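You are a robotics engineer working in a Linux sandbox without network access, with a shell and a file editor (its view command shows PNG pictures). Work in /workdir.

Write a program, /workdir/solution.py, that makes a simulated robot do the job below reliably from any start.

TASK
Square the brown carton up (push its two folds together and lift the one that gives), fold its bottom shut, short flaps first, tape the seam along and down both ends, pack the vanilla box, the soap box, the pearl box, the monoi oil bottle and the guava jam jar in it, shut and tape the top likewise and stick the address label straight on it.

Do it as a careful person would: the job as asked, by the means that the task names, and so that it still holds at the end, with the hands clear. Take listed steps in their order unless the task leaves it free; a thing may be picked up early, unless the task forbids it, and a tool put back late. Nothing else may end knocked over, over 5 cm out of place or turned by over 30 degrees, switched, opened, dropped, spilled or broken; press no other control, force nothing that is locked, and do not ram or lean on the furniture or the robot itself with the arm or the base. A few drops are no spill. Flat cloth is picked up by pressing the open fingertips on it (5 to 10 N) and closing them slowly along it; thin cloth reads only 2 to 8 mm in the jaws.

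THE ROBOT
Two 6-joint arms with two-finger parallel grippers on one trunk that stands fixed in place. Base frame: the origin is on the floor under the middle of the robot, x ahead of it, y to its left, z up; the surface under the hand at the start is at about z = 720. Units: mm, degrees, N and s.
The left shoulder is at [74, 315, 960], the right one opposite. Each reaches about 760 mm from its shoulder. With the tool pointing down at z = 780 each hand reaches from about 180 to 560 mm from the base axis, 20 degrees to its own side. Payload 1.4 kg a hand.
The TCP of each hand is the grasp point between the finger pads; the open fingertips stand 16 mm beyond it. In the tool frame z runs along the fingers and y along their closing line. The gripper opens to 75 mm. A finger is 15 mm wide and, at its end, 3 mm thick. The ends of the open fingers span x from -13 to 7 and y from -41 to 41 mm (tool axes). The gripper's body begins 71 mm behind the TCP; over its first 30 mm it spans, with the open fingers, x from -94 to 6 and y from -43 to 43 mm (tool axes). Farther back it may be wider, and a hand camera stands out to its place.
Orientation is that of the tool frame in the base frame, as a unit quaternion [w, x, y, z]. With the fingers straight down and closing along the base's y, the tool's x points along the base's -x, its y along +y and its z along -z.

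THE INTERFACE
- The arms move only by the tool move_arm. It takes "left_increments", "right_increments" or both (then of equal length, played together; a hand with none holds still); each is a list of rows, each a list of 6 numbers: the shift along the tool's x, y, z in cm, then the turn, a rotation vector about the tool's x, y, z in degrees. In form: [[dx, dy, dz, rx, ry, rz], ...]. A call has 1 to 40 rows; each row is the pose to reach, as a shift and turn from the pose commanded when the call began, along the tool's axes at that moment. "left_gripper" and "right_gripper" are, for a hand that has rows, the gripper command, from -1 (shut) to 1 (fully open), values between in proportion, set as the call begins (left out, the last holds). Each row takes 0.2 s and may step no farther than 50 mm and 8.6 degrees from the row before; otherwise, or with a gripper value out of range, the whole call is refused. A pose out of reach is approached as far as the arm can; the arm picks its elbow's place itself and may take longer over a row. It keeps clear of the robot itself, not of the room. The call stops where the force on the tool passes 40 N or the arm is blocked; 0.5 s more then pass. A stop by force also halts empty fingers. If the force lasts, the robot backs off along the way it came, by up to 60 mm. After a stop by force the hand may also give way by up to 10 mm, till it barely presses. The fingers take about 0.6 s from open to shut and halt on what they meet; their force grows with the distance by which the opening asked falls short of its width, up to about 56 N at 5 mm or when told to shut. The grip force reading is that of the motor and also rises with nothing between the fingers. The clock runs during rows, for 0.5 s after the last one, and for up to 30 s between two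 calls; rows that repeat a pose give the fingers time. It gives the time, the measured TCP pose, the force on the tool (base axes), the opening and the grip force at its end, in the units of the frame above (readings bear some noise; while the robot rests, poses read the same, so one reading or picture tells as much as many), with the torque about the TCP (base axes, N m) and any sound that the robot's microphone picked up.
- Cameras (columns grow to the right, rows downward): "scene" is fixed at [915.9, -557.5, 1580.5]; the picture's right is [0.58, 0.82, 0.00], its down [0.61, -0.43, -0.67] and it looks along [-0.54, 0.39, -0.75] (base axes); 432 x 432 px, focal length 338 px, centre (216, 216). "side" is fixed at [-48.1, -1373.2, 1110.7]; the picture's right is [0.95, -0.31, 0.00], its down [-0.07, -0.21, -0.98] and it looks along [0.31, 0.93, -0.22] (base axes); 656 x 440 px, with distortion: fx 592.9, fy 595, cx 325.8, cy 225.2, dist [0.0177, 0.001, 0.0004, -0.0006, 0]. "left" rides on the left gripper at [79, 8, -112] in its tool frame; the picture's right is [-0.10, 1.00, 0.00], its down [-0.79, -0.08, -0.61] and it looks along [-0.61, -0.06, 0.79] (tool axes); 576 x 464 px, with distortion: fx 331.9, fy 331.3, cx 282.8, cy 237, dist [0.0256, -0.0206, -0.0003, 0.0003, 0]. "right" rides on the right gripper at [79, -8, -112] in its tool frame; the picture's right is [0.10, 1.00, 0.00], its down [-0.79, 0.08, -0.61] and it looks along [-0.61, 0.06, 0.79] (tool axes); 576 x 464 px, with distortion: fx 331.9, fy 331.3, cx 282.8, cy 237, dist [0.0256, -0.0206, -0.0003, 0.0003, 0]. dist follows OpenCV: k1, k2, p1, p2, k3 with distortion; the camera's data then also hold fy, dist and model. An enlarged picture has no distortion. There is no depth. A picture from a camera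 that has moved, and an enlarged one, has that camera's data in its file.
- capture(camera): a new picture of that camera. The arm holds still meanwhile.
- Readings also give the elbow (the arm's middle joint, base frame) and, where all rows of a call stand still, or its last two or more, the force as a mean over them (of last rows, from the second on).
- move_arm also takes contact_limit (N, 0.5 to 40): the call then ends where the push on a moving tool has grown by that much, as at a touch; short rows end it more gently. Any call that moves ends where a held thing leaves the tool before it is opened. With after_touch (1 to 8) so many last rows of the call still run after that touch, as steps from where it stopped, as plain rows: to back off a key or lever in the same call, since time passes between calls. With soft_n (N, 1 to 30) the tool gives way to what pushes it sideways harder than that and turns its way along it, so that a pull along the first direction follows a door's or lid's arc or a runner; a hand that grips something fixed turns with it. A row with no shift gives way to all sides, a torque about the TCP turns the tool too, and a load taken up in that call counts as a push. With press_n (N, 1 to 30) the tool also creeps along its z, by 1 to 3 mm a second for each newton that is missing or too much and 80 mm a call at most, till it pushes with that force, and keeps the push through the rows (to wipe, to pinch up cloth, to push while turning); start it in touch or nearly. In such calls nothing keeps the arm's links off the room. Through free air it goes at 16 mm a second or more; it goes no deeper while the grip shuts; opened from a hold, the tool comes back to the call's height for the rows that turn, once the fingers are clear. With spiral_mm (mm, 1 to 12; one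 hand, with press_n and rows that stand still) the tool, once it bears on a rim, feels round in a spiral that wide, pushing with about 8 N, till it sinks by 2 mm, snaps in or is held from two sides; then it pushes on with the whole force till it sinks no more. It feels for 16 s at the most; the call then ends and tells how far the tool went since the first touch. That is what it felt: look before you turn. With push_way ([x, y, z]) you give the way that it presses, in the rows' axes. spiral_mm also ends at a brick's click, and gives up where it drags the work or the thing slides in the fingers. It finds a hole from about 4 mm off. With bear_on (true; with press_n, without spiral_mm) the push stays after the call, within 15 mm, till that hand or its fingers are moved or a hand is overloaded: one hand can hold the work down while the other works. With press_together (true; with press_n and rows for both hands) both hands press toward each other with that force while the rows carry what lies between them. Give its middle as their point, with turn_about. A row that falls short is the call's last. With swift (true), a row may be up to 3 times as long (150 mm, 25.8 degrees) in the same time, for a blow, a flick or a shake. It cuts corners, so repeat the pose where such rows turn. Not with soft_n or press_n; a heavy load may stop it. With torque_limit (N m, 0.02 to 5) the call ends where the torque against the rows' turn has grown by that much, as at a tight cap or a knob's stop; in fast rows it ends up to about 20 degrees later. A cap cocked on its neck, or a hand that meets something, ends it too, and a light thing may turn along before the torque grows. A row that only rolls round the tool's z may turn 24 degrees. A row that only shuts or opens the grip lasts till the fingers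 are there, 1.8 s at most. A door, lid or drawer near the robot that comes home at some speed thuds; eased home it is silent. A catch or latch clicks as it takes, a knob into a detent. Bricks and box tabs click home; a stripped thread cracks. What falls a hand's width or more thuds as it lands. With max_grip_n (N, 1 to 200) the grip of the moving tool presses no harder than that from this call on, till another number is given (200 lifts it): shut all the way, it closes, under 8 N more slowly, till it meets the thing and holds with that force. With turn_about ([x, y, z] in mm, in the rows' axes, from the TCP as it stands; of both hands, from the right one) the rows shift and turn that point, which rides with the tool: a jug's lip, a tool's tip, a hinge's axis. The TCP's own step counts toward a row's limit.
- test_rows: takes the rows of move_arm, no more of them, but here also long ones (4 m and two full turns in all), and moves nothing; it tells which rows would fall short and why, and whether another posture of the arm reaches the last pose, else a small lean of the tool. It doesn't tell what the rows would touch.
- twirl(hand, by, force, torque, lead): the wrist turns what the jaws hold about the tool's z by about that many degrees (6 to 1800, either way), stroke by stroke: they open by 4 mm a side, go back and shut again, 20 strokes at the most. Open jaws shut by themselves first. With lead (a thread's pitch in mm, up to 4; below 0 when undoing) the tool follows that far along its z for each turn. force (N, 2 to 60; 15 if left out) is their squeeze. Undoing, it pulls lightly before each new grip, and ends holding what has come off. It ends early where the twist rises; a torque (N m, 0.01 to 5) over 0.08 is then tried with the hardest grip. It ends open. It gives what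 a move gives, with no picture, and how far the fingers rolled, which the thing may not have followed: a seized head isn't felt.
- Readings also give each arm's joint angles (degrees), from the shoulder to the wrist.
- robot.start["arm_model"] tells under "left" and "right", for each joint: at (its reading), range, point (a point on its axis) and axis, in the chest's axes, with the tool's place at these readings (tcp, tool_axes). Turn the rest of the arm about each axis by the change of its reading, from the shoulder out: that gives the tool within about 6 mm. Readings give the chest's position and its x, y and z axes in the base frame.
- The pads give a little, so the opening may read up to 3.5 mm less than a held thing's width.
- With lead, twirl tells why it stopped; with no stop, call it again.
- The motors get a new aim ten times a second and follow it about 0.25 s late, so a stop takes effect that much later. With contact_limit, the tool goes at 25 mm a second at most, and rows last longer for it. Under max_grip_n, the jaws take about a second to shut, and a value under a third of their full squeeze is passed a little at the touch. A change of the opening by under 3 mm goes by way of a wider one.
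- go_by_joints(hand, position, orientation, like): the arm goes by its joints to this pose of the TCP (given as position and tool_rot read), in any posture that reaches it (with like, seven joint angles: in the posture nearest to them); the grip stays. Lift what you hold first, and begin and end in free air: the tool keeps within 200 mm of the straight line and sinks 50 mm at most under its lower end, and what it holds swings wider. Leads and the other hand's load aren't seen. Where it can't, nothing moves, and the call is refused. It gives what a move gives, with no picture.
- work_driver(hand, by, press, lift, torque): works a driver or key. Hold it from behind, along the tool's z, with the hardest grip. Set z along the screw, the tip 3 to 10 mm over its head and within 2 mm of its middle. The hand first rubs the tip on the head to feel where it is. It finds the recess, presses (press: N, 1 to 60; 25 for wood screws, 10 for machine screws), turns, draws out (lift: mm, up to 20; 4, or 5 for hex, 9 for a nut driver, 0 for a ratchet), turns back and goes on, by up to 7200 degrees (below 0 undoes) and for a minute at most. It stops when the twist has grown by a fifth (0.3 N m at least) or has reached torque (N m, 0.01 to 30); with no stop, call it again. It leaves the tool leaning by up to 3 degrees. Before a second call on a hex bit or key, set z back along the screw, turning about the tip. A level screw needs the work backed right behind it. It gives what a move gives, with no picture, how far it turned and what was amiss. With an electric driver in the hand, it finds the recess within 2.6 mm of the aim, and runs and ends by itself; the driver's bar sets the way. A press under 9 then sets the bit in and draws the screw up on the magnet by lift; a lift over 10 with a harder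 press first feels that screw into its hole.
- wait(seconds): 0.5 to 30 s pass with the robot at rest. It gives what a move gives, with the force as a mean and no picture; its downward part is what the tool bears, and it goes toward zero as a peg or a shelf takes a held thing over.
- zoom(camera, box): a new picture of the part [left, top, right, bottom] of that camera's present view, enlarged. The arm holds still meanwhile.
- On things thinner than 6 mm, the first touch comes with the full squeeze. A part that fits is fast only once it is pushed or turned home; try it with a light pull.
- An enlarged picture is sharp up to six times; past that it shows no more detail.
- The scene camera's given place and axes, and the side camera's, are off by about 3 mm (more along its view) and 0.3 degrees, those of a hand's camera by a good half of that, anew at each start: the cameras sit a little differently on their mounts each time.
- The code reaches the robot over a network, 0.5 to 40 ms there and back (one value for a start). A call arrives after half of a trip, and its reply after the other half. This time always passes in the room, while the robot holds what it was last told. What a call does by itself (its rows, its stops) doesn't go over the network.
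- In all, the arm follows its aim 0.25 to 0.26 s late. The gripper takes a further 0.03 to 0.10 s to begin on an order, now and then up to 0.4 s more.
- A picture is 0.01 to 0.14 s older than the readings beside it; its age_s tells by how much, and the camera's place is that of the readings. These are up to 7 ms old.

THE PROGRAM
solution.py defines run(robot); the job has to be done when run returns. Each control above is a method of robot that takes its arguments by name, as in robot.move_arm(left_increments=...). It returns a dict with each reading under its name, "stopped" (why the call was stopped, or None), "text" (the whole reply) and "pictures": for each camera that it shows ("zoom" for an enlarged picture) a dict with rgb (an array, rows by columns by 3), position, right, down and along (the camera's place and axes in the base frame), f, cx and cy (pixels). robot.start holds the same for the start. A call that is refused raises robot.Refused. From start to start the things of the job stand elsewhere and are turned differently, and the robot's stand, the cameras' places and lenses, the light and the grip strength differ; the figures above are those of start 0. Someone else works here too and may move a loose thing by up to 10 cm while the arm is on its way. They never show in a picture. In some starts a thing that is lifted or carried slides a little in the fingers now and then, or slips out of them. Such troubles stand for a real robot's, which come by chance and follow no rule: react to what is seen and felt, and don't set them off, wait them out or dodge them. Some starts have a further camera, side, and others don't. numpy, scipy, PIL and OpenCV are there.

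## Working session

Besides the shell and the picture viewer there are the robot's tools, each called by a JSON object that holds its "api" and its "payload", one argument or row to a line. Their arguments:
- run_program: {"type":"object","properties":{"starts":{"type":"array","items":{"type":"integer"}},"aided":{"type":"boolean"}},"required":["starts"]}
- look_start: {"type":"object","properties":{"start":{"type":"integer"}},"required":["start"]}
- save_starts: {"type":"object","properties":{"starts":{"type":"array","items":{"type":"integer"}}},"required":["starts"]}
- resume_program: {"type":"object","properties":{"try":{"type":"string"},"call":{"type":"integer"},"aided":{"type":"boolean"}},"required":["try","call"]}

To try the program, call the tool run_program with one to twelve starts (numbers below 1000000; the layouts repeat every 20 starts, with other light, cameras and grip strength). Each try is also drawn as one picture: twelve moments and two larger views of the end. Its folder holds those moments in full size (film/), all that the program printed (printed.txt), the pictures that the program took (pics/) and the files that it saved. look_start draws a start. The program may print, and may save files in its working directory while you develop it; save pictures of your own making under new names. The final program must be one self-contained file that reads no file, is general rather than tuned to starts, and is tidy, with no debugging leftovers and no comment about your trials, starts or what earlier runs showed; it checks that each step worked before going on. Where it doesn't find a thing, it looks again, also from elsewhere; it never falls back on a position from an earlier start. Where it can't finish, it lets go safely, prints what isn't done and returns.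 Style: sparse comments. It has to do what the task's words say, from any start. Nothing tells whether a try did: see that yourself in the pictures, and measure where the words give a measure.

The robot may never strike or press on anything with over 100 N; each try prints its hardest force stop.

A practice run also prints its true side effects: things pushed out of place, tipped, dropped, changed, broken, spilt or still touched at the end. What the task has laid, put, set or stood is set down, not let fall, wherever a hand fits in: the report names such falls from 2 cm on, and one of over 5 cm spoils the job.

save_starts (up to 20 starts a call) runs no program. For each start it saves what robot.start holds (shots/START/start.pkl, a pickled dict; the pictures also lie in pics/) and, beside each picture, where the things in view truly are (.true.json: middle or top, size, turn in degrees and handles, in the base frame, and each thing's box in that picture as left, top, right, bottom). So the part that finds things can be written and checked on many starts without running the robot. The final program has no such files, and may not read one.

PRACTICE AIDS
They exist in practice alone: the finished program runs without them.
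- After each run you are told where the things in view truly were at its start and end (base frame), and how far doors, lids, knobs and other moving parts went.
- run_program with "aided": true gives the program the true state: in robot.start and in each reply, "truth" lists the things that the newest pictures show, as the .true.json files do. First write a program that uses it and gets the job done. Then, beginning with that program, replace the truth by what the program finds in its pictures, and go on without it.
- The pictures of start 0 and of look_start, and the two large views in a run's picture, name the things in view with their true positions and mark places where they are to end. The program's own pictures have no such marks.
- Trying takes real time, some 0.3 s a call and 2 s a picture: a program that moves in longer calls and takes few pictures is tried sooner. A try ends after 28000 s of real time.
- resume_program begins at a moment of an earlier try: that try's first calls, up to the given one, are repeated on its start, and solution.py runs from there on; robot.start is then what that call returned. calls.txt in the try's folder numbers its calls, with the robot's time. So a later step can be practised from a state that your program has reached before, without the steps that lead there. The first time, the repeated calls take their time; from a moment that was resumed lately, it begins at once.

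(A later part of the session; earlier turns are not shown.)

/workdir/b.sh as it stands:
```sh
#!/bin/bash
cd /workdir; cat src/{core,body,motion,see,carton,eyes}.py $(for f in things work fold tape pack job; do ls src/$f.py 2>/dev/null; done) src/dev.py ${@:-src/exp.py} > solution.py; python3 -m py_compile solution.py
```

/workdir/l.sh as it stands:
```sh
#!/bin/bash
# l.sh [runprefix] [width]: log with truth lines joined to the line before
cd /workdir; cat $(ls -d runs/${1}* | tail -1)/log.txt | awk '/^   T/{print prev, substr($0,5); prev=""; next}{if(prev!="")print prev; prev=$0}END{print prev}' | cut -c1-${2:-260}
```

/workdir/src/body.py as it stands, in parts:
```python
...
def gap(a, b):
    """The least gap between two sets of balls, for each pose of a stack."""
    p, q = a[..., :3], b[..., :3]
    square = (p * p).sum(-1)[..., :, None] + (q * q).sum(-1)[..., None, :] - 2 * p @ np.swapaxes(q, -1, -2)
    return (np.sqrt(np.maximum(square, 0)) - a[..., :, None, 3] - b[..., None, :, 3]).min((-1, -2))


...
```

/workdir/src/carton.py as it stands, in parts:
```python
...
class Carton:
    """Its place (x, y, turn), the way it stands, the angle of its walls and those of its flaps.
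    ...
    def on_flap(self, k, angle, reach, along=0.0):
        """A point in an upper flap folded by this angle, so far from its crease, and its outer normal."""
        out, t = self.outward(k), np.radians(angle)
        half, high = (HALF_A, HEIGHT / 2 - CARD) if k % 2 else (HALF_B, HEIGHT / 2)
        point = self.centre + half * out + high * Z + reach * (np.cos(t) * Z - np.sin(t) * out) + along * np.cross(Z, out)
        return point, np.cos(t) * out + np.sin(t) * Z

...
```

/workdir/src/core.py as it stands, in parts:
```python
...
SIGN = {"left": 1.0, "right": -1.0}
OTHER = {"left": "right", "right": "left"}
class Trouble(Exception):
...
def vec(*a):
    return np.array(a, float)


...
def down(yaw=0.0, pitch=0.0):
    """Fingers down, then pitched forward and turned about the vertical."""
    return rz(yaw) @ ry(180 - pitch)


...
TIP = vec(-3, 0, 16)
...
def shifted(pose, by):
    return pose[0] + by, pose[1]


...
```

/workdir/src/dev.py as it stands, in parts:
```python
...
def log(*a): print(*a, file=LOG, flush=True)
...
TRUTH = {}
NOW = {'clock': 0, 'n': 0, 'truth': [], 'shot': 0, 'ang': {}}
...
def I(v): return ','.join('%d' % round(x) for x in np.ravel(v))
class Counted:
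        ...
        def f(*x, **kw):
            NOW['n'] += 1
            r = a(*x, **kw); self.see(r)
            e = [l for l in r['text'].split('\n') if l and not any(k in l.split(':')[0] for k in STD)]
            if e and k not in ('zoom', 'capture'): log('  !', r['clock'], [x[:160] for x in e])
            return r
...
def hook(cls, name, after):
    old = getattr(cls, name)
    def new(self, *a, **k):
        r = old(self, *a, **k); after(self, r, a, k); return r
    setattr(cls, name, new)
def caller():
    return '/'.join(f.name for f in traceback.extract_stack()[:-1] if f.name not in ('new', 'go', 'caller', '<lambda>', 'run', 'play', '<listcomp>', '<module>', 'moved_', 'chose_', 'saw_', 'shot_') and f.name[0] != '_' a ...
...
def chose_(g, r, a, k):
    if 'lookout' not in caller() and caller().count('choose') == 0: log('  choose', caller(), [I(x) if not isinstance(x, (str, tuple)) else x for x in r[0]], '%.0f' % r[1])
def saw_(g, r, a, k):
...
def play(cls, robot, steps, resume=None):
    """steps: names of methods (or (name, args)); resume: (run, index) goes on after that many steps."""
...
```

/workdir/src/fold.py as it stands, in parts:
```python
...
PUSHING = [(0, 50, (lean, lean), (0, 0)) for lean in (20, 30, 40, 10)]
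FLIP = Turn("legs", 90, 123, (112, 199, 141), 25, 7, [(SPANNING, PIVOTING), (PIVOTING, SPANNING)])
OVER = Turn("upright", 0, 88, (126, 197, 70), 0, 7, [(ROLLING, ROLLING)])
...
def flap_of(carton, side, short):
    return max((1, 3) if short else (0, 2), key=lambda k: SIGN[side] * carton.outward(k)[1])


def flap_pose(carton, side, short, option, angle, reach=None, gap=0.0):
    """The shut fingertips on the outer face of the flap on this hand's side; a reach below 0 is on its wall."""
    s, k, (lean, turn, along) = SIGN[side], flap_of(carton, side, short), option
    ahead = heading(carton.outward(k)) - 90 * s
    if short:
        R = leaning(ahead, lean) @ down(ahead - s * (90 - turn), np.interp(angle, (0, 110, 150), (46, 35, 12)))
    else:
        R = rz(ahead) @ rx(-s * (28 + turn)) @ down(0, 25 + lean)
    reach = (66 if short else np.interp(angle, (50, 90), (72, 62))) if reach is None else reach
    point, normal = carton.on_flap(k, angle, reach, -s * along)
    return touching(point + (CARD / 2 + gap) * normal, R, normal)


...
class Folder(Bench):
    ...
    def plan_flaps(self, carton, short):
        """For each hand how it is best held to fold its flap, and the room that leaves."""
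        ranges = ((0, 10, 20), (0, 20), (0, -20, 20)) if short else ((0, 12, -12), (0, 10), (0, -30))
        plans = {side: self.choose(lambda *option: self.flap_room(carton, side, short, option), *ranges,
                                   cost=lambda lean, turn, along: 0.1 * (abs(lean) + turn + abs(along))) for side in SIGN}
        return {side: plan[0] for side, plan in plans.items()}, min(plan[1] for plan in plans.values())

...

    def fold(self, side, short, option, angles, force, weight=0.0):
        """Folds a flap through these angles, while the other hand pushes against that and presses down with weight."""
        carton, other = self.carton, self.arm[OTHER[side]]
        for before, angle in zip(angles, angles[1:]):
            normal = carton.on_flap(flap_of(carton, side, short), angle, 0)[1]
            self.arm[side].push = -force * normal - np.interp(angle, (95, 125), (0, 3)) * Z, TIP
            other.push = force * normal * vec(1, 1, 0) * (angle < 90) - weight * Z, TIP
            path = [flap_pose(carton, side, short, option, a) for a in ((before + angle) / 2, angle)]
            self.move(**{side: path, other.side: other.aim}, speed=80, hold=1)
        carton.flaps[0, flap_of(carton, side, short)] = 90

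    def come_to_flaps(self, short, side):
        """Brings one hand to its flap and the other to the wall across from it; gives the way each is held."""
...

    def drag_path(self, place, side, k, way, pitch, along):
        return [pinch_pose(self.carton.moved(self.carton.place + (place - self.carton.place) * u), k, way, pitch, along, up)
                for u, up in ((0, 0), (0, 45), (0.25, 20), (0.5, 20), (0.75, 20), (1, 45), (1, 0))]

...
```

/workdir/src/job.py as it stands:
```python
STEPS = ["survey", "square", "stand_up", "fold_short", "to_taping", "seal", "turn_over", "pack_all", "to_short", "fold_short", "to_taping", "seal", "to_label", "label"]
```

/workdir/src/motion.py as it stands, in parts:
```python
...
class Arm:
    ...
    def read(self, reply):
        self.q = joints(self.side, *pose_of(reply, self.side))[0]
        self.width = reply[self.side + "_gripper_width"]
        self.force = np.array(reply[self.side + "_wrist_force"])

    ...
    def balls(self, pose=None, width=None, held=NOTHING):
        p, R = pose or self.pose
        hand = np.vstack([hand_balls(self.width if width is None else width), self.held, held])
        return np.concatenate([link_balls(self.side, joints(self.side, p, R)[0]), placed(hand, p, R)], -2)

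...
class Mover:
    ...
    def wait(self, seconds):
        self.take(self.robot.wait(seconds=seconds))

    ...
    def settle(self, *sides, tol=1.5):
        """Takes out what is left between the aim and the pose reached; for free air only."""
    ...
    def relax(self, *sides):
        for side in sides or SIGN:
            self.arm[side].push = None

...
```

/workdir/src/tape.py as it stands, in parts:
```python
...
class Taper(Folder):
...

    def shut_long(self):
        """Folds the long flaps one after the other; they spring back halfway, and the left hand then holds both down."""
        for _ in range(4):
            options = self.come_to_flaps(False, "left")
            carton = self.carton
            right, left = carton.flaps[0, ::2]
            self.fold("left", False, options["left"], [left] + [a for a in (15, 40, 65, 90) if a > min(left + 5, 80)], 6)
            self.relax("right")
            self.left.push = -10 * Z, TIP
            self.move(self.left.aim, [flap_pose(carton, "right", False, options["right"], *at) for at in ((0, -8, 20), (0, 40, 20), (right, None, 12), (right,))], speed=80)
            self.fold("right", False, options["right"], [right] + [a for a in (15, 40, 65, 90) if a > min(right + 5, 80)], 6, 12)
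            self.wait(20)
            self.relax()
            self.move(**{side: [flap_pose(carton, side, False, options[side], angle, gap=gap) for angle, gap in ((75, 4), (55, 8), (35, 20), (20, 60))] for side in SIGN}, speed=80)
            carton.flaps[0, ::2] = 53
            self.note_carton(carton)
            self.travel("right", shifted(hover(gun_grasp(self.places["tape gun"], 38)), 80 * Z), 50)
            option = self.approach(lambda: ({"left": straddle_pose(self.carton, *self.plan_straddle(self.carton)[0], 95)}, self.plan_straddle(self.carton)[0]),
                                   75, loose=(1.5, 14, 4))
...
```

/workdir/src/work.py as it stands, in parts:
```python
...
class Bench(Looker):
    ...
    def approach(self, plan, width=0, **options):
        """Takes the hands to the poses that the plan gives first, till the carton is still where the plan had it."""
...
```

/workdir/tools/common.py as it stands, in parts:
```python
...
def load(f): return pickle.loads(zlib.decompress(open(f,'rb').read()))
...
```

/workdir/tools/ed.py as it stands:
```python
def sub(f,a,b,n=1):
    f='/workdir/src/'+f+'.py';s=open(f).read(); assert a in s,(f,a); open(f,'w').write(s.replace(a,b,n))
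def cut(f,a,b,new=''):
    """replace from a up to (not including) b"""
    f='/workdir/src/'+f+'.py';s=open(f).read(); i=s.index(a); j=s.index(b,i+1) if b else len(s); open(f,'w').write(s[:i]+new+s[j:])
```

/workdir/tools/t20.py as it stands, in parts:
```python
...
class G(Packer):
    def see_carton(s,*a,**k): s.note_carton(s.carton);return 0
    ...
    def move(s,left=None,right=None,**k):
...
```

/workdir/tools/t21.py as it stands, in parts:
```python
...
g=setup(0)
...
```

```bash
cd /workdir && ./l.sh 046 190 | grep -v 'plan_turn\|plan_flaps\|short_room' | cut -c1-170
```

```text
== 2 stand_up
  choose stand_up/turn_carton/approach/plan ['383', '0', '10'] 20
m78 t156 turn_carton/approach/arrive/travel r e-1,-2,-3 F2,0,0 w0 
m79 t161 turn_carton/approach/arrive/travel l e-2,2,-1 F0,0,-1 w59 
  fit_carton share 0.82 doubt 0.3
  SAW v31 lying [402.  -72.7   1.4] w94 -2,-2,1,-2 -3,0,0,-1 off 3 
m83 t162 stand_up/turn_carton/follow l e-1,3,-2 F-2,0,2 w59 r e-2,-1,1 F0,-1,0 w0 
m84 t163 stand_up/turn_carton/settle l e2,-1,1 F0,1,1 w59 r e3,0,0 F-3,0,1 w0 
m85 t164 stand_up/turn_carton/settle l e-3,-1,-2 F0,-1,-1 w59 r e-2,0,-3 F3,-1,-2 w0 
m86 t165 stand_up/turn_carton/follow l e0,0,1 F0,1,0 w59 r e-2,-2,-4 F0,-1,1 w0 rw=90
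m87 t166 stand_up/turn_carton/follow l e0,-2,2 F-1,8,0 w59 r e-4,0,-3 F1,-7,-2 w0 brow=403,-73,722,-89,0
m88 t168 stand_up/turn_carton/follow l e-1,-3,1 F0,5,-4 w59 r e-8,3,-5 F-2,-6,-3 w0 brow=400,-76,755,-90,7 rw=100
m89 t170 stand_up/turn_carton/follow l e1,-3,1 F-1,3,-1 w59 r e-9,4,-2 F-3,-5,0 w0 brow=349,-56,803,-90,25 rw=104
m90 t173 stand_up/turn_carton/follow l e6,-3,4 F0,5,1 w59 r e-2,7,7 F2,-5,2 w0 brow=301,-41,848,-88,69 rw=111
m91 t175 stand_up/turn_carton/follow l e1,-4,3 F-2,3,1 w59 r e-9,12,4 F0,-3,1 w0 brow=282,-34,861,-96,86 rw=116
m92 t177 stand_up/turn_carton/follow l e1,-1,-2 F1,-1,-2 w59 r e-2,0,-4 F-1,2,-1 w0 brow=279,-9,861,-92,90 rw=101
  fit_carton share 0.37 doubt 1.7
  fit_carton share 0.80 doubt 1.1
  SAW v32 legs [363.   18.9  87. ] w86 0,7,1,-1 5,-3,2,-4 off 28 
== ck03 call 93 t177 cpu 3 20:48:35
== 3 fold_short
m94 t181 me_to_flaps/approach/arrive/travel l e-2,0,-2 F4,1,-1 w0 
m95 t184 me_to_flaps/approach/arrive/travel r e1,0,-1 F2,0,2 w0 
  fit_carton share 0.83 doubt 0.3
  SAW v35 legs [364.6  16.9  87.2] w80 0,0,-2,-1 6,-5,0,-2 off 3 
m99 t186 fold_short/come_to_flaps l e0,1,1 F1,1,1 w0 r e0,0,0 F0,-1,2 w0 
m100 t187 fold_short/come_to_flaps l e-2,1,-2 F2,1,0 w0 r e-1,-1,-3 F-1,0,-1 w0 brow=278,5,861,-92,90 rw=96
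m101 t188 fold_short/fold l e-3,-6,1 F1,4,0 w0 r e0,2,-1 F-3,-5,-2 w0 brow=279,19,862,-92,90 lbf=2 rbf=14 rw=89
m102 t189 fold_short/fold l e-3,-5,1 F2,3,0 w0 r e-1,-2,-3 F-2,-5,2 w0 rbf=39
m103 t190 fold_short/fold l e-3,-4,0 F1,1,0 w0 r e-2,-15,-9 F0,-6,3 w0 rbf=64
m104 t191 fold_short/fold l e-2,0,-1 F1,1,1 w0 r e-1,-16,-9 F2,-1,5 w0 brow=278,22,861,-92,90 rbf=98
m105 t192 fold_short/fold l e-2,0,-1 F0,0,0 w0 r e-9,-15,-13 F0,0,2 w0 brow=276,-8,861,-91,90 rbf=118
m106 t194 fold_short/fold l e-2,0,-1 F1,0,-1 w0 r e-16,-34,-16 F-1,-1,0 w0 brow=270,-73,861,-91,90 rbf=64
m108 t218 fold_short l e0,1,-2 F0,-1,-1 w0 r e0,0,-2 F0,1,-1 w0 
  fit_carton share 0.18 doubt 1.5
  fit_carton share 0.42 doubt 0.9
m111 t224 hort/see_carton/look/arrive/travel l e0,2,0 F0,-1,2 w75 
m113 t226 hort/see_carton/look/arrive/travel r e0,-1,1 F1,-1,1 w75 
m115 t228 fold_short/see_carton/home/travel l e-1,2,0 F-1,-2,-2 w75 
m116 t231 fold_short/see_carton/home/travel r e0,-3,-2 F-2,2,-2 w75 
  fit_carton share 0.21 doubt 0.9
  fit_carton share 0.19 doubt 1.2
m118 t235 hort/see_carton/look/arrive/travel l e0,2,0 F-1,-1,1 w75 
m120 t237 hort/see_carton/look/arrive/travel r e-1,-1,0 F2,-2,2 w75 
m122 t239 fold_short/see_carton/home/travel r e3,1,-1 F0,2,-1 w75 
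m123 t242 fold_short/see_carton/home/travel l e0,3,0 F-2,-2,-2 w75 
  fit_carton share 0.26 doubt 0.9
  fit_carton share 0.64 doubt 0.2
  SAW v43 legs [360.5 -79.4  94. ] w88 0,1,-3,83 6,-1,1,0 off 100 
m125 t248 me_to_flaps/approach/arrive/travel r e-3,-1,-1 F-1,-1,1 w0 
m126 t250 me_to_flaps/approach/arrive/travel l e-1,0,-3 F-2,1,-1 w0 
  fit_carton share 0.90 doubt 0.3
  SAW v46 legs [356.  -79.5  88.7] w91 -2,1,-1,80 5,-1,-1,-1 off 10 
m130 t252 fold_short/come_to_flaps l e0,0,2 F-3,2,-1 w0 r e-1,-1,-1 F3,-2,1 w0 
m131 t253 fold_short/come_to_flaps/settle l e0,0,-2 F2,1,1 w0 
m132 t254 fold_short/come_to_flaps/settle l e-1,1,-4 F0,0,-2 w0 r e-1,1,-1 F1,-1,-1 w0 
m133 t254 fold_short/come_to_flaps l e-1,0,0 F-2,1,-2 w0 r e-1,0,0 F2,-1,0 w0 
m134 t255 fold_short/fold l e0,-4,1 F-1,6,-1 w0 r e-1,5,2 F0,-4,-2 w0 lbf=15
m135 t257 fold_short/fold l e0,0,-1 F-1,5,1 w0 r e0,5,2 F2,-4,-1 w0 lbf=38
m136 t258 fold_short/fold l e-1,12,-8 F0,6,3 w0 r e0,4,2 F1,-3,0 w0 lbf=65
m137 t259 fold_short/fold l e-1,14,-7 F2,1,4 w0 r e0,3,1 F0,-1,0 w0 lbf=96
m138 t260 fold_short/fold l e-12,22,-20 F-2,1,1 w0 r e0,3,1 F0,0,0 w0 brow=270,-25,861,-93,90 lbf=113
m139 t261 fold_short/fold l e-12,26,-12 F-2,2,2 w0 r e0,3,1 F0,-1,-1 w0 brow=272,1,862,-94,90 rbf=60
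m141 t285 fold_short l e-1,-2,-1 F1,-2,0 w0 r e2,1,1 F-2,2,-2 w0 brow=273,-5,861,-93,90 lbf=64 rbf=49
  fit_carton share 0.26 doubt 0.9
  fit_carton share 0.75 doubt 0.4
  SAW v48 legs [359.2 -17.8  86.6] w92 -1,85,-2,75 7,-2,-1,0 off 62 
m144 t289 me_to_flaps/approach/arrive/travel l e-2,0,-2 F-2,0,1 w0 
m145 t292 me_to_flaps/approach/arrive/travel r e0,-1,-3 F0,1,1 w0 
  fit_carton share 0.78 doubt 0.4
  SAW v51 legs [358.9 -17.3  86.7] w92 -2,84,0,67 6,-2,0,-1 off 1 
m149 t294 fold_short/come_to_flaps l e-1,1,-1 F-1,0,1 w0 r e-1,-1,-2 F0,-1,1 w0 rbf=52
m150 t295 fold_short/come_to_flaps/settle r e0,-1,-2 F-3,-1,-1 w0 
m151 t296 fold_short/come_to_flaps/settle r e0,2,1 F1,0,0 w0 
m152 t296 fold_short/come_to_flaps l e-1,1,-1 F0,0,1 w0 r e1,1,5 F0,0,1 w0 rbf=62
m153 t298 fold_short/fold l e-1,1,-1 F0,0,0 w0 r e-4,-6,-8 F2,0,3 w0 rbf=96
m154 t299 fold_short/fold l e-1,1,-1 F0,1,1 w0 r e-12,-14,-10 F0,1,2 w0 brow=268,-29,861,-93,90 rbf=119
m155 t300 fold_short/fold l e-1,1,-1 F0,0,0 w0 r e-15,-22,-9 F-3,0,1 w0 brow=264,-58,861,-93,90 rbf=133
m157 t334 fold_short l e0,-1,-2 F0,0,0 w0 r e0,2,2 F-2,1,-2 w0 rbf=80
  fit_carton share 0.32 doubt 1.2
  fit_carton share 0.82 doubt 0.2
  SAW v53 legs [351.4 -72.2  87.2] w93 -1,76,-1,81 6,-1,0,-1 off 55 
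m160 t337 me_to_flaps/approach/arrive/travel r e-2,-1,2 F0,0,2 w0 
m161 t340 me_to_flaps/approach/arrive/travel l e-1,1,1 F1,-1,2 w0 
  fit_carton share 0.87 doubt 0.2
  SAW v56 legs [350.9 -71.7  87. ] w92 -1,78,-2,79 6,-1,0,-1 off 1 
m165 t342 fold_short/come_to_flaps l e0,2,1 F0,0,2 w0 r e-1,0,0 F1,-1,0 w0 
m166 t343 fold_short/come_to_flaps/settle l e2,0,0 F-2,2,-1 w0 lbf=66
m167 t343 fold_short/come_to_flaps/settle l e0,-1,-2 F2,0,0 w0 lbf=68
m168 t344 fold_short/come_to_flaps l e-1,-1,3 F1,1,2 w0 r e-1,0,-1 F2,-2,1 w0 lbf=76
m169 t345 fold_short/fold l e-6,6,-11 F1,-1,3 w0 r e-1,0,-2 F2,-1,0 w0 lbf=98
m170 t346 fold_short/fold l e-12,20,-18 F-2,0,1 w0 r e-1,0,-2 F2,-1,1 w0 brow=263,-22,861,-93,90 lbf=115
m171 t348 fold_short/fold l e-13,30,-13 F0,1,2 w0 r e-1,0,-2 F2,-1,0 w0 brow=263,18,861,-94,90 lbf=106 rbf=86
m173 t382 fold_short l e-2,-1,-3 F0,-1,0 w0 r e0,0,0 F-2,1,-1 w0 brow=263,13,861,-93,90 lbf=66 rbf=80
  fit_carton share 0.31 doubt 1.1
  fit_carton share 0.89 doubt 0.4
  SAW v58 legs [349.3  -0.6  87.2] w92 -1,84,-2,80 6,-1,0,-1 off 71 
== ck04 call 175 t382 cpu 18 20:56:00
== 4 to_taping
  choose ape_room/plan_straddle/plan_beside ['-24', '46'] 10
  choose ore/tape_room/plan_pin/plan_beside ['-90', '38'] -29
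  choose ape_room/plan_straddle/plan_beside ['-24', '46'] 10
  choose ore/tape_room/plan_pin/plan_beside ['-90', '38'] 34
  choose ape_room/plan_straddle/plan_beside ['-24', '46'] 10
  choose ore/tape_room/plan_pin/plan_beside ['-90', '38'] 34
  choose ape_room/plan_straddle/plan_beside ['-24', '46'] 10
  choose ape_room/plan_straddle/plan_beside ['-24', '46'] 10
  choose ape_room/plan_straddle/plan_beside ['-24', '46'] 10
  choose ape_room/plan_straddle/plan_beside ['-24', '46'] 10
  choose ape_room/plan_straddle/plan_beside ['-24', '46'] 10
  choose ape_room/plan_straddle/plan_beside ['-24', '46'] 10
  choose ape_room/plan_straddle/plan_beside ['-24', '46'] 10
  choose ape_room/plan_straddle/plan_beside ['-24', '46'] 10
  choose ape_room/plan_straddle/plan_beside ['-24', '46'] 10
  choose ape_room/plan_straddle/plan_beside ['-24', '46'] 10
  choose to_taping/bring ['433', '-100', '5'] 10
  choose ng/<genexpr>/tape_room/plan_roller ['40', '0', '-5'] -211
  choose to_taping/bring/step_toward ['1', '0', '0'] 39
  choose bring/drag/approach/plan/plan_drag ['right', '2', '0', '30', '0'] 39
m176 t389 ing/drag/approach/plan/home/travel l e-1,-1,-1 F1,0,0 w0 
m177 t392 /bring/drag/approach/arrive/travel r e3,-1,-4 F2,1,2 w50 
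  fit_carton share 0.92 doubt 0.4
  SAW v60 legs [347.5   0.8  86.2] w92 0,81,0,80 5,-1,1,-1 off 2 
m180 t393 to_taping/bring/drag r e1,-1,-3 F2,2,2 w50 
m181 t394 to_taping/bring/drag/settle r e1,0,1 F1,1,0 w50 
m182 t395 to_taping/bring/drag r e-3,-1,1 F1,1,1 w50 
m184 t403 to_taping/bring/drag r e-1,2,1 F-1,-1,-2 w3 brow=431,-4,877,-175,94 fbf=-3
m185 t405 to_taping/bring/drag r e0,2,2 F3,3,2 w3 brow=433,-10,862,-176,90 fbf=1
m187 t408 to_taping/bring/drag r e0,1,6 F-3,-3,-3 w49 
  fit_carton share 0.89 doubt 0.3
  SAW v62 legs [432.7 -97.7   4.5] w92 1,76,0,79 1,0,0,-1 off 2 
  choose ng/<genexpr>/tape_room/plan_roller ['40', '0', '0'] 18
  choose ape_room/plan_straddle/plan_beside ['-24', '46'] 10
  choose pr>/tape_room/plan_pin/plan_beside ['-90', '38'] 34
== ck05 call 189 t408 cpu 4 20:56:58
```

View /workdir/runs/046_start0/film.png

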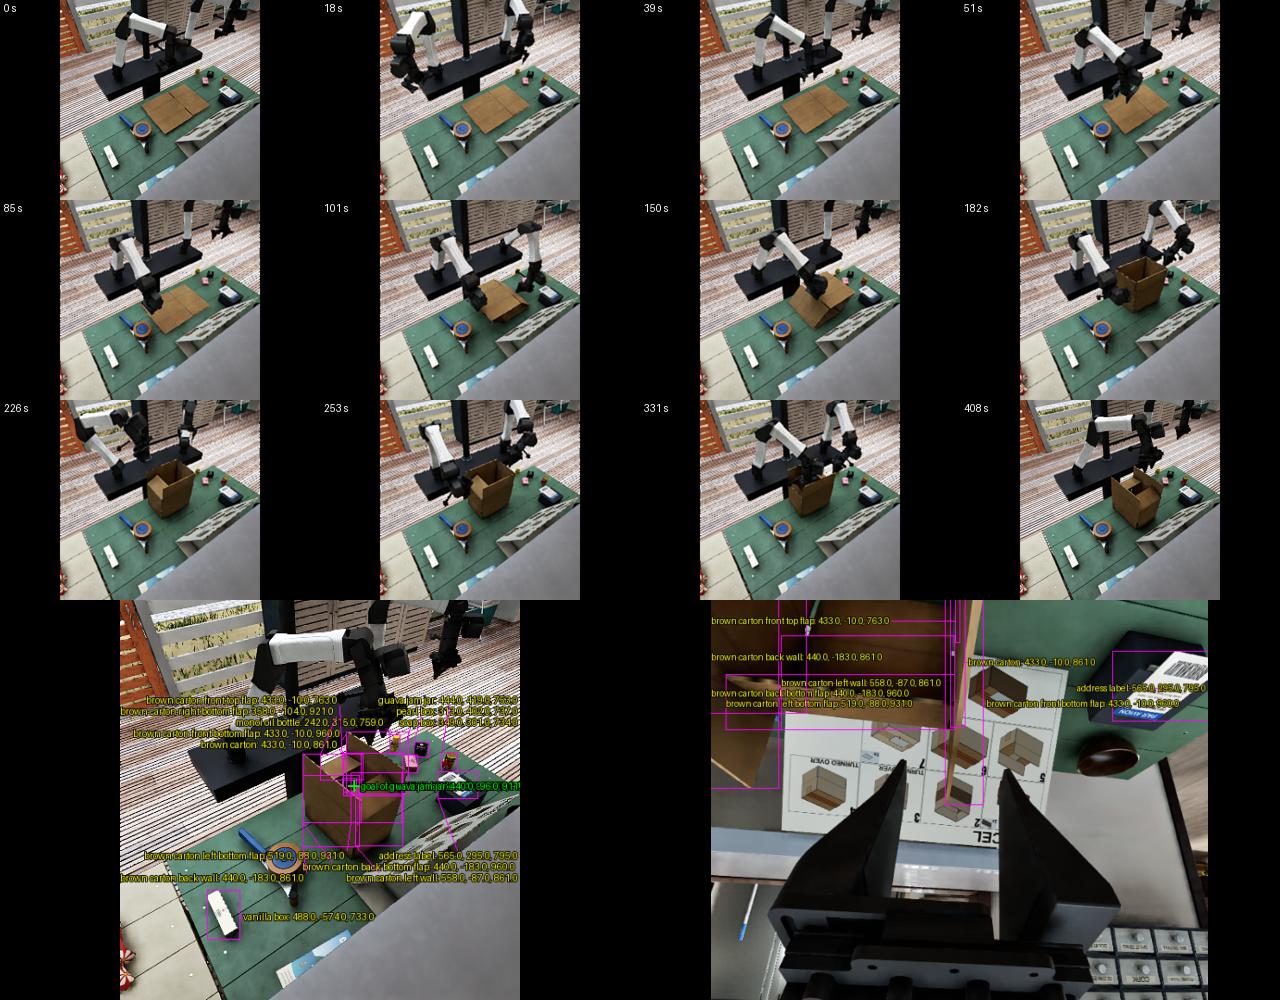

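```bash
cd /workdir && ls runs/046_start0/pics | head -20; ls runs/046_start0/pics | wc -l; ls runs/046_start0/film; sed -n 1,14p runs/046_start0/calls.txt | cut -c1-150; python3 - <<'E'
exec(open('tools/common.py').read())
d=load('runs/046_start0/v032.pkz')
for n,t in d[1].items():
    if 'brown' in n: print(n,{k:v for k,v in t.items() if k not in('name','box')})
E
```

```text
095_zoom.json
095_zoom.png
099_zoom.json
099_zoom.png
100_left.json
100_left.png
101_right.json
101_right.png
113_zoom.json
113_zoom.png
117_zoom.json
117_zoom.png
118_right.json
118_right.png
119_left.json
119_left.png
132_zoom.json
132_zoom.png
133_right.json
133_right.png
70
00_0s.png
01_18s.png
02_39s.png
03_51s.png
04_85s.png
05_101s.png
06_150s.png
07_182s.png
08_226s.png
09_253s.png
10_331s.png
11_408s.png
1 1.5 s move_arm
2 4.2 s move_arm
3 4.2 s zoom
4 4.7 s zoom
5 5.0 s zoom
6 8.2 s move_arm
7 8.3 s capture
8 11.3 s move_arm
9 11.3 s capture
10 14.9 s move_arm
11 15.0 s capture
12 17.5 s move_arm
13 17.5 s capture
14 21.0 s move_arm
brown carton {'centre': [279.0, -9.0, 861.0], 'size': [240.0, 111.0, 4.0], 'yaw': -92.0, 'tilt': 90, 'foot_top_z': [806.0, 917.0], 'n': 93}
brown carton inside {'top': [366.0, -13.0, 911.0], 'size': [228.0, 158.0], 'yaw': -92.0, 'n': 93}
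brown carton back bottom flap {'centre': [451.0, 16.0, 960.0], 'handles': [[449.0, -23.0, 995.0]], 'moves': 'turns', 'axis': [-0.04, -1.0, 0.0], 'pivot': [451.0, 16.0, 917.0], 'now': 0.0, 'shut_open': [90.0, 0.0], 'n': 93}
brown carton front bottom flap {'centre': [305.0, -74.0, 722.0], 'handles': [[269.0, -36.0, 722.0]], 'moves': 'turns', 'axis': [-0.03, 1.0, 0.0], 'pivot': [348.0, -73.0, 722.0], 'now': 0.0, 'shut_open': [90.0, 0.0], 'n': 78}
brown carton right bottom flap {'centre': [360.0, -118.0, 956.0], 'handles': [[333.0, -122.0, 991.0]], 'moves': 'turns', 'axis': [-0.99, -0.15, 0.0], 'pivot': [360.0, -118.0, 913.0], 'now': 0.0, 'shut_open': [90.0, 0.0], 'n': 93}
brown carton left bottom flap {'centre': [370.0, 125.0, 956.0], 'handles': [[397.0, 129.0, 991.0]], 'moves': 'turns', 'axis': [0.99, 0.15, 0.0], 'pivot': [370.0, 125.0, 913.0], 'now': -0.0, 'shut_open': [90.0, 0.0], 'n': 93}
brown carton back wall {'centre': [451.0, 16.0, 861.0], 'moves': 'turns', 'axis': [0.0, 0.0, 1.0], 'pivot': [444.0, -104.0, 861.0], 'now': 79.1, 'shut_open': [90.0, 0.0], 'n': 93}
brown carton right wall {'centre': [360.0, -118.0, 861.0], 'moves': 'turns', 'axis': [0.0, 0.0, 1.0], 'pivot': [275.0, -129.0, 861.0], 'now': 100.9, 'shut_open': [90.0, 0.0], 'n': 93}
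brown carton left wall {'centre': [370.0, 125.0, 861.0], 'moves': 'turns', 'axis': [0.0, 0.0, 1.0], 'pivot': [454.0, 136.0, 861.0], 'now': 100.9, 'shut_open': [90.0, 0.0], 'n': 93}
brown carton back top flap {'centre': [451.0, 23.0, 772.0], 'handles': [[454.0, 23.0, 738.0]], 'moves': 'turns', 'axis': [0.1, 0.99, 0.0], 'pivot': [449.0, 23.0, 815.0], 'now': 0.0, 'shut_open': [90.0, 0.0], 'n': 91}
brown carton left top flap {'centre': [370.0, 125.0, 767.0], 'handles': [[370.0, 125.0, 732.0]], 'moves': 'turns', 'axis': [-0.99, -0.15, 0.0], 'pivot': [370.0, 125.0, 810.0], 'now': -0.1, 'shut_open': [90.0, 0.0], 'n': 93}
brown carton front top flap {'centre': [505.0, -71.0, 722.0], 'handles': [[539.0, -71.0, 722.0]], 'moves': 'turns', 'axis': [0.01, -1.0, 0.0], 'pivot': [461.0, -72.0, 722.0], 'now': 0.2, 'shut_open': [90.0, 0.0], 'n': 75}
brown carton right top flap {'centre': [360.0, -119.0, 767.0], 'handles': [[360.0, -120.0, 732.0]], 'moves': 'turns', 'axis': [0.99, 0.15, 0.0], 'pivot': [360.0, -118.0, 810.0], 'now': -1.3, 'shut_open': [90.0, 0.0], 'n': 93}
```

```bash
cd /workdir && ls old/src1; cat old/src1/flaps.py | cut -c1-220; grep -l 'def sfold\|def short' runs/02*/solution.py; sed -n '/^def run/,$p' runs/028_start0/solution.py | cut -c1-200 | head -60
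```

```text
body.py
cal_dev.py
core.py
dev.py
exp.py
flaps.py
flip.py
gun.py
motion.py
sq.py
tape.py
C=vec(406,0.5,861)
def arc(n,half,up,th,r,gap,C=C):
    t=np.radians(th);nn=n*np.cos(t)+Z*np.sin(t)
    return C+n*half+up*Z+r*(Z*np.cos(t)-n*np.sin(t))+(2+gap)*nn,nn
def sflap(s,th,r=66,gap=0,lam=None):
    lam=lam or np.interp(th,[0,110,150],[40,35,12])
    p,nn=arc(SIGN[s]*Y,121.7,52,th,r,gap)
    return tip(p,rot(X,-SIGN[s]*lam)@down(-90*SIGN[s]),(np.interp(th+lam,[80,100],[-13,7]),0,16)),nn
def sgo(g,ths,tag='',F=0,sides=SIGN,**k):
    for s in sides: g.arm[s].push=(-F*sflap(s,ths[-1])[1],T)
    g.move(**{s:[sflap(s,th,**k)[0] for th in ths] for s in sides},speed=80,hold=1);brief(g,'%s th%d'%(tag,ths[-1]));tr(g)

def lflap(s,K,yaw,th,r=68,gap=0):
    n=rot(Z,yaw)@Y*SIGN[s]
    p,nn=arc(n,87,55.5,th,r,gap+3,K)
    return tip(p,rot(Z,yaw)@rot(X,-SIGN[s]*28)@down(0,25)),nn
def lgo(g,K,yaw,ths,tag='',F=0,sides=SIGN,**k):
    for s in sides: g.arm[s].push=(-F*lflap(s,K,yaw,ths[-1])[1],T)
    goal={s:[lflap(s,K,yaw,th,**k)[0] for th in ths] for s in sides}
    g.move(**goal,speed=80,hold=1);brief(g,'%s th%d %s'%(tag,ths[-1],chk(g)));tr(g)
def chk(g):
    return 'm%d,%d g%d'%(*[a.margin(*a.aim) for a in g.arm.values()],gap(*[arm_balls(s,*a.aim) for s,a in g.arm.items()]))
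def centre():
    t=TRUTH['brown carton'];return vec(*t['centre'])+87*rot(Z,t['yaw']+90)@X,t['yaw']+180
def other(s): return 'left' if s=='right' else 'right'
def straddle(K,yaw,a,h): return tip(K+rot(Z,yaw)@vec(a,0,57.5+h),down(yaw,35),(5,0,16))
def lfold(g,K,yaw,s,ths,down_n):
    o=other(s)
    for th in ths:
        goal,nn=lflap(s,K,yaw,th,r=np.interp(th,[50,90],[72,62]))
        g.arm[s].push=(-6*nn,T);g.arm[o].push=(6*nn*vec(1,1,0)-Z*down_n,T)
        g.move(**{s:goal,o:g.arm[o].aim},speed=80,hold=1);brief(g,'%s th%d %s'%(s,th,chk(g)));tr(g)
def run(robot):
    g,_=resume(robot,'026_start0','long')
    g.left.push=g.right.push=None
    g.move(**{s:(a.aim[0]+vec(0,0,60),a.aim[1]) for s,a in g.arm.items()});tr(g)
    K,yaw=centre()
    g.move(left=lflap('left',K,yaw,15,gap=10,r=130)[0],right=lflap('right',K,yaw,0,gap=30,r=120)[0])
    g.move(left=lflap('left',K,yaw,25,gap=10,r=72)[0],right=lflap('right',K,yaw,0,gap=25,r=70)[0])
    g.move(right=lflap('right',K,yaw,0,gap=8,r=-5)[0]);g.settle('left','right');tr(g)
    lfold(g,K,yaw,'left',[45,60,75,90],0)
    g.right.push=None;g.left.push=(-12*Z,T);K,yaw=centre()
    g.move(left=g.left.aim,right=[lflap('right',K,yaw,0,gap=20,r=0)[0],lflap('right',K,yaw,0,gap=10,r=72)[0]]);tr(g)
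    lfold(g,K,yaw,'right',[5,15,30,45,60,75,90],12)
    g.take(g.robot.wait(seconds=20));tr(g)
    K,yaw=centre()
    lgo(g,K,yaw,[80,70,60,50,40,30],'back',gap=5)
    K,yaw=centre()
    g.move(right=tip(vec(400,-300,1020),down(0,20)),grip={'right':50})
    g.move(left=straddle(K,yaw,-60,90),grip={'left':75});g.settle('left');tr(g)
    g.move(left=straddle(K,yaw,-60,35),speed=60);tr(g)
    g.left.push=(vec(0,0,-12),T)
    g.move(left=straddle(K,yaw,-60,0),speed=40,hold=2);brief(g,'held '+chk(g));tr(g)
    p,R=takegun(g)
    g.right.load=(vec(0,0,4.2),ingun(vec(20,0,0)))
    g.move(right=(p+vec(0,0,250),R),speed=100);gt(g,'up')
    K,yaw=centre();t=rot(Z,yaw+180)@X
    g.swing('right',gunpose(K-t*110+Z*110,gunR(yaw+180,40)),speed=120,turn=25);gt(g,'over '+chk(g));tr(g)
    mark(g,'gun')
    snap(g,'a',K+100*Z,300,'side');snap(g,'a',K+100*Z,300)
```

```bash
cd /workdir && for r in 023 024 025 026; do echo "--- $r"; sed -n '/^def run/,$p' runs/${r}_start0/solution.py | cut -c1-180 | head -24; done; ./l.sh 026 200 | head -30
```

```text
--- 023
def run(robot):
    g,_=resume(robot,'022_start0','up')
    for s in SIGN: g.arm[s].push=None
    sgo(g,[0],gap=25);g.settle('left','right')
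    sgo(g,[0],gap=0)
    for th in (10,20,45,70,92): sgo(g,[th-5,th])
    sgo(g,[80,70,60,50,40,30,20],'back')
    sgo(g,[40,60,80,100,120,135]);sgo(g,[145]);snap(g,'a',C+80*Z,300,'side')
    sgo(g,[130,110,90,80,70,60,50],'back')
    sgo(g,[60,80,100,120,135]);g.take(g.robot.wait(seconds=10))
    sgo(g,[130,110,90,80,70,60],'back')
    g.take(g.robot.wait(seconds=10));tr(g)
    snap(g,'a',C,250)
    mark(g,'short')
--- 024
def run(robot):
    g,_=resume(robot,'022_start0','up')
    for s in SIGN: g.arm[s].push=None
    sgo(g,[0],gap=25);g.settle('left','right')
    sgo(g,[0],gap=0)
    for th in (10,30,50,70,90,110,130,145,155): sgo(g,[th-5,th],F=5)
    sgo(g,[130,110,90,80,70,60],'back')
    sgo(g,[60,80,100,120,135,155],F=5);g.take(g.robot.wait(seconds=10));tr(g)
    sgo(g,[130,110,90,80,70,60],'back')
    sgo(g,[60,80,100,120,135,155],F=5);g.take(g.robot.wait(seconds=20));tr(g)
    sgo(g,[130,110,90,80,70,60],'back')
    g.take(g.robot.wait(seconds=10));tr(g)
    mark(g,'short')
--- 025
def run(robot):
    g,_=resume(robot,'022_start0','up')
    for s in SIGN: g.arm[s].push=None
    sgo(g,[0],gap=25);g.settle('left','right')
    sgo(g,[0],gap=0)
    for th in (10,30,50,70,90): sgo(g,[th-5,th],F=5)
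    for s in SIGN:
        sgo(g,[100,115,130,145],F=4,sides=[s]);g.take(g.robot.wait(seconds=5));tr(g)
        sgo(g,[130,110,90],'back',F=2,sides=[s])
    sgo(g,[80,70,50,20],'back',gap=10)
    g.move(**{s:tip(C+vec(0,SIGN[s]*110,190),down(-90*SIGN[s])) for s in SIGN})
    up={s:(lflap(s,0,gap=20)[0][0]+60*Z,lflap(s,0)[0][1]) for s in SIGN}
    g.move(**{s:[(up[s][0]+SIGN[s]*90*Y,up[s][1]),up[s]] for s in SIGN})
    lgo(g,[0],gap=20);g.settle('left','right');lgo(g,[0])
    for th in (10,30,50,70,90): lgo(g,[th-5,th],F=6)
    snap(g,'a',C+80*Z,300,'side')
    g.take(g.robot.wait(seconds=20));tr(g)
    mark(g,'long')
    lgo(g,[80,70,60,50,40,30],'back')
    g.take(g.robot.wait(seconds=5));tr(g)
    snap(g,'a',C,250)
--- 026
def run(robot):
    g,_=resume(robot,'022_start0','up')
    for s in SIGN: g.arm[s].push=None
    sgo(g,[0],gap=25);g.settle('left','right')
    sgo(g,[0],gap=0)
    for th in (15,40,65,90): sgo(g,[th-10,th],F=5)
    for s in SIGN:
        sgo(g,[100,115,130,145,155],F=3,sides=[s]);g.take(g.robot.wait(seconds=6));tr(g)
        sgo(g,[130,110,102],'back',F=4,sides=[s])
    sgo(g,[80,70,50,20],'back',gap=10)
    g.move(left=tip(vec(330,280,1030),down(-30,20)),right=tip(C+vec(-30,-130,180),down(90,30)))
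    K,yaw=centre()
    def pinch(K,yaw,dz=0): return K+rot(Z,yaw)@vec(0,87,126+dz),down(yaw,30)
    g.move(right=pinch(K,yaw,50),grip={'right':50});g.settle('right');g.move(right=pinch(K,yaw));g.grip('right',0,25);tr(g)
    K2=vec(440,-50,861)
    g.move(right=[pinch(K,yaw,20)]+[pinch(K+(K2-K)*u,yaw+(20-yaw)*u,20) for u in (.25,.5,.75,1)],speed=80);log(chk(g));tr(g)
    g.move(right=pinch(K2,20,-1),speed=40);g.grip('right',50);tr(g)
    g.move(right=[pinch(K2,20,50),(lflap('right',K2,20,0,gap=25)[0][0]+70*Z,lflap('right',K2,20,0)[0][1])])
    K,yaw=centre()
    g.move(**{s:(lflap(s,K,yaw,0,gap=25)[0][0]+60*Z,lflap(s,K,yaw,0)[0][1]) for s in SIGN},grip={'left':0,'right':0},max_grip_n=200)
    lgo(g,K,yaw,[0],gap=20);g.settle('left','right');lgo(g,K,yaw,[0])
    for th in (10,30,50,70,90): lgo(g,K,yaw,[th-5,th],F=6)
    snap(g,'a',K+80*Z,300,'side')
    g.take(g.robot.wait(seconds=20));tr(g)
 th0 l e[-2 -0 -3] F[2 0 0] | r e[ 2  0 -1] F[1 0 0]   t90 w=90  C319,2,861 y-90 t90
 th0 l e[2 0 2] F[-1  0 -1] | r e[3 0 5] F[-0  1  0]   t92 w=90  C319,2,861 y-90 t90
 th15 l e[-0 -5  4] F[-1  4 -1] | r e[2 4 5] F[-2 -5 -1]   t94 w=89 lbf=13 rbf=13 C319,1,861 y-90 t90
 th40 l e[-0 -3  6] F[1 4 4] | r e[3 4 7] F[ 2 -2  5]   t95 w=89 lbf=36 rbf=36 C319,1,861 y-90 t90
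 th65 l e[-1 10 -5] F[-1  4  2] | r e[  2 -10  -5] F[-3 -5  2]   t96 w=89 lbf=62 rbf=63 C319,2,861 y-90 t90
 th90 l e[-2 10 -6] F[0 2 4] | r e[  2 -10  -3] F[ 1 -2  4]   t97 w=89 lbf=94 rbf=93 C318,2,861 y-90 t90
 th155 l e[2 1 5] F[-1 -1  1] | r e[ 1 -9 -3] F[-0  0  4]   t99 w=90 lbf=148 C318,3,861 y-90 t90
   t106 w=90 rbf=94 C318,3,861 y-90 t90
back th102 l e[ -7   9 -15] F[-0 -0 -1] | r e[ 0 -8 -4] F[ 2 -0  4]   t107 w=90 lbf=114 C318,3,861 y-90 t90
 th155 l e[ -7   9 -14] F[ 1 -1 -1] | r e[ 4 -1  4] F[-2  0  0]   t109 w=87 lbf=119 rbf=144 C318,-3,861 y-91 t90
   t116 w=87  C318,-4,861 y-91 t90
back th102 l e[ -6   9 -13] F[ 1 -1  0] | r e[ -4  -9 -14] F[-0  1  0]   t117 w=88 lbf=118 rbf=113 C318,-4,861 y-91 t90
back th20 l e[ 0  1 -2] F[ 1 -0  0] | r e[ 2  0 -0] F[2 1 1]   t120 w=88 lbf=93 rbf=93 C318,-4,861 y-91 t90
   t129 w=88 ftf=1 lbf=89 rbf=86 C318,-4,861 y-91 t90
m16,19 g144   t132 w=88 fbf=-3 C407,39,881 y-160 t94
   t136 w=88 fbf=0 C409,36,861 y-160 t90
 th0 m54,31 g213 l e[1 1 2] F[-1  1  1] | r e[ 2  0 -3] F[ 3 -1  1]   t142 w=88  C409,36,861 y-160 t90
 th0 m54,33 g173 l e[2 0 2] F[-1  1  0] | r e[-0  0  1] F[ 3 -0  1]   t144 w=88  C409,36,861 y-160 t90
 th10 m54,34 g149 l e[ 2 -4  2] F[-3  7 -1] | r e[-4  4  1] F[ 3 -4  1]   t145 w=88 bbf=12 fbf=13 C409,37,861 y-161 t90
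 th30 m54,38 g104 l e[-0  3 -0] F[-4  7  1] | r e[ 1 -7 -0] F[ 2 -7  2]   t147 w=88 bbf=22 fbf=28 C408,37,861 y-161 t90
 th50 m56,43 g65 l e[-3 10 -8] F[-4  5  3] | r e[  6 -18  -6] F[ 5 -6  5]   t148 w=89 bbf=23 btf=-1 fbf=56 C404,49,861 y-161 t90
 th70 m55,48 g39 l e[ -7  18 -15] F[-0  2  4] | r e[  7 -25  -9] F[ 2 -5  4]   t149 w=88 bbf=12 fbf=85 lbf=90 rbf=89 C398,66,861 y-161 t90
 th90 m54,53 g27 l e[-8 20 -0] F[-4  3 11] | r e[  9 -30  -2] F[ 1 -6 13]   t150 w=88 bbf=8 btf=-2 fbf=90 lbf=90 rbf=90 C396,69,861 y-160 t90
   truth a bbf=8.4 fbf=90.3 bw=92.3 rbf=90.1 lbf=90.3 rw=87.7 lw=87.7 btf=-2.0 [([396.0, 69.0, 861.0], -160.0, 90)]   t171 w=88  C396,69,861 y-160 t90
back th30 m54,38 g104 l e[1 0 0] F[ 2 -2 -0] | r e[1 0 5] F[-2 -0 -1]   t173 w=88 btf=-1 fbf=53 lbf=89 rbf=88 C394,84,861 y-161 t90
   t176 w=88  C394,84,861 y-161 t90
MARK long call 78
   truth a bbf=8.3 fbf=53.2 rbf=87.8 lbf=88.9 bw=92.2 rw=87.8 lw=87.8 btf=-1.2 [([394.0, 84.0, 861.0], -161.0, 90)]
```

```bash
cd /workdir && export OMP_NUM_THREADS=1 && cat > tools/t25.py <<'E'
exec(open('tools/t21.py').read())
for st in('legs','upright'):
  c=Carton((400,0,90),st,90.)
  for opt in ((0,0,0),(10,0,0),(0,20,0),(20,20,0)):
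    print(st,opt,[('%d/%d:%d'%(a,b,gap(g.left.balls(flap_pose(c,'left',True,opt,a),0),g.right.balls(flap_pose(c,'right',True,opt,b),0)))) for a,b in((60,60),(90,90),(110,110),(130,130),(152,152),(152,130),(152,110),(152,95))])
E
python3 tools/t25.py
```

```text
legs (0, 0, 0) ['60/60:62', '90/90:27', '110/110:26', '130/130:4', '152/152:3', '152/130:12', '152/110:32', '152/95:32']
legs (10, 0, 0) ['60/60:62', '90/90:27', '110/110:26', '130/130:4', '152/152:3', '152/130:12', '152/110:32', '152/95:27']
legs (0, 20, 0) ['60/60:56', '90/90:21', '110/110:19', '130/130:0', '152/152:0', '152/130:5', '152/110:23', '152/95:31']
legs (20, 20, 0) ['60/60:55', '90/90:23', '110/110:22', '130/130:1', '152/152:1', '152/130:9', '152/110:28', '152/95:31']
upright (0, 0, 0) ['60/60:62', '90/90:27', '110/110:26', '130/130:4', '152/152:3', '152/130:12', '152/110:32', '152/95:32']
upright (10, 0, 0) ['60/60:62', '90/90:27', '110/110:26', '130/130:4', '152/152:3', '152/130:12', '152/110:32', '152/95:27']
upright (0, 20, 0) ['60/60:56', '90/90:21', '110/110:19', '130/130:0', '152/152:0', '152/130:5', '152/110:23', '152/95:31']
upright (20, 20, 0) ['60/60:55', '90/90:23', '110/110:22', '130/130:1', '152/152:1', '152/130:9', '152/110:28', '152/95:31']
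```

```bash
cd /workdir && export OMP_NUM_THREADS=1 && python3 - <<'E'
exec(open('tools/ed.py').read())
sub('fold','(0, 110, 150), (46, 35, 12)','(0, 100, 150), (46, 46, 12)')
sub('fold','(112, 199, 141), 25, 7,','(112, 199, 141), 25, 11,')
cut('fold','    def fold(self','    def drag_path','''    def come_to_flaps(self, short, spots):
        """Brings the hands to their flaps, or to the walls under them; gives the way each is held."""
        def poses(options, gap, up=0):
            angles = {side: self.carton.flaps[0, flap_of(self.carton, side, short)] for side in SIGN}
            return {side: shifted(flap_pose(self.carton, side, short, options[side], *((angles[side], None) if spot == "flap" else (0, -8)), gap), up * Z)
                    for side, spot in zip(SIGN, spots)}

        def plan():
            options = self.plan_flaps(self.carton, short)[0]
            return poses(options, 45, 25), options

        options = self.approach(plan)
        self.move(**poses(options, 14), speed=80)
        self.settle("left", "right")
        self.move(**poses(options, 0), speed=40)
        return options

    def fold_short(self):
        """Folds both short flaps, then bends each well into the carton while the other is held, so that they stay down."""
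        def press(**plans):
            for side, (angles, reach, force) in plans.items():
                self.arm[side].push = -force * self.carton.on_flap(flap_of(self.carton, side, True), angles[-1], 0)[1], TIP
            self.move(**{side: [flap_pose(self.carton, side, True, options[side], angle, reach) for angle in angles]
                         for side, (angles, reach, _) in plans.items()}, speed=80, hold=1)

        def rest(side):
            return self.carton.flaps[0, flap_of(self.carton, side, True)]

        deepest = 154 if self.carton.stance == "legs" else 146
        for attempt in range(4):
            options = self.come_to_flaps(True, ("flap", "flap"))
            for angle in (15, 40, 65, 90):
                if angle > min(map(rest, SIGN)):
                    press(**{side: ([max(angle - k, rest(side)) for k in (10, 0)], 64, 4.5 * (angle > rest(side) + 10)) for side in SIGN})
            for side in SIGN:
                if rest(side) < 80:
                    press(**{side: ([100], 66, 3), OTHER[side]: ([104], 48, 5)})
                    press(**{side: ([115, 130, 145, deepest + 3 * attempt], 66, 3)})
                    self.wait(10)
                    press(**{side: ([130, 110], 60, 1)})
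            self.relax()
            self.move(**{side: [flap_pose(self.carton, side, True, options[side], angle, 55, gap) for angle, gap in ((95, 8), (70, 25), (40, 55))]
                         for side in SIGN}, speed=80)
            self.carton.flaps[0, 1::2] = 85
            self.see_carton("left", "right", loose=(4, 20, 4))
            if min(map(rest, SIGN)) > 78:
                return
        raise Trouble("the short flaps do not stay down")

''')
sub('tape','''    def shut_long(self):''','''    def fold_long(self, side, option, start, weight=0.0):
        """Folds a long flap, while the other hand pushes against that and presses down with weight."""
        carton, other = self.carton, self.arm[OTHER[side]]
        angles = [start] + [angle for angle in (15, 40, 65, 90) if angle > min(start + 5, 80)]
        for before, angle in zip(angles, angles[1:]):
            normal = carton.on_flap(flap_of(carton, side, False), angle, 0)[1]
            self.arm[side].push = -6 * normal, TIP
            other.push = 6 * normal * vec(1, 1, 0) - weight * Z, TIP
            path = [flap_pose(carton, side, False, option, a) for a in ((before + angle) / 2, angle)]
            self.move(**{side: path, other.side: other.aim}, speed=80, hold=1)

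    def shut_long(self):''')
sub('tape','self.come_to_flaps(False, "left")','self.come_to_flaps(False, ("flap", "wall"))')
sub('tape','''self.fold("left", False, options["left"], [left] + [a for a in (15, 40, 65, 90) if a > min(left + 5, 80)], 6)''','self.fold_long("left", options["left"], left)')
sub('tape','''self.fold("right", False, options["right"], [right] + [a for a in (15, 40, 65, 90) if a > min(right + 5, 80)], 6, 12)''','self.fold_long("right", options["right"], right, 12)')
s=open('src/dev.py').read()
s=s.replace("""    if 'lookout' not in caller() and caller().count('choose') == 0:""","""    if not any(f.name in ('lookout', 'choose', 'plan_turn', 'short_room', 'slot_room', 'tape_room') for f in traceback.extract_stack()):""")
open('src/dev.py','w').write(s)
E
cat > src/exp.py <<'E'
def tips_(g,r,a,k):
    if 'follow' not in caller(): return
    for s,w in (('left','left'),('right','right')):
        t=TRUTH.get('brown carton %s wall'%w);p,R=g.arm[s].pose
        log('     ',s,'tip-wall',I(p+R@TIP-t['centre']),'age',NOW['n']-t['n'],'axis',np.array(t['axis'])*100)
hook(Mover,'move',tips_)
def run(robot):
    g=play(Packer,robot,STEPS[:4],resume=('045_start0',2))
E
./b.sh; python3 tools/t25.py | head -2
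```

```text
legs (0, 0, 0) ['60/60:84', '90/90:64', '110/110:43', '130/130:12', '152/152:3', '152/130:16', '152/110:40', '152/95:45']
legs (10, 0, 0) ['60/60:84', '90/90:64', '110/110:43', '130/130:12', '152/152:3', '152/130:16', '152/110:40', '152/95:43']
```

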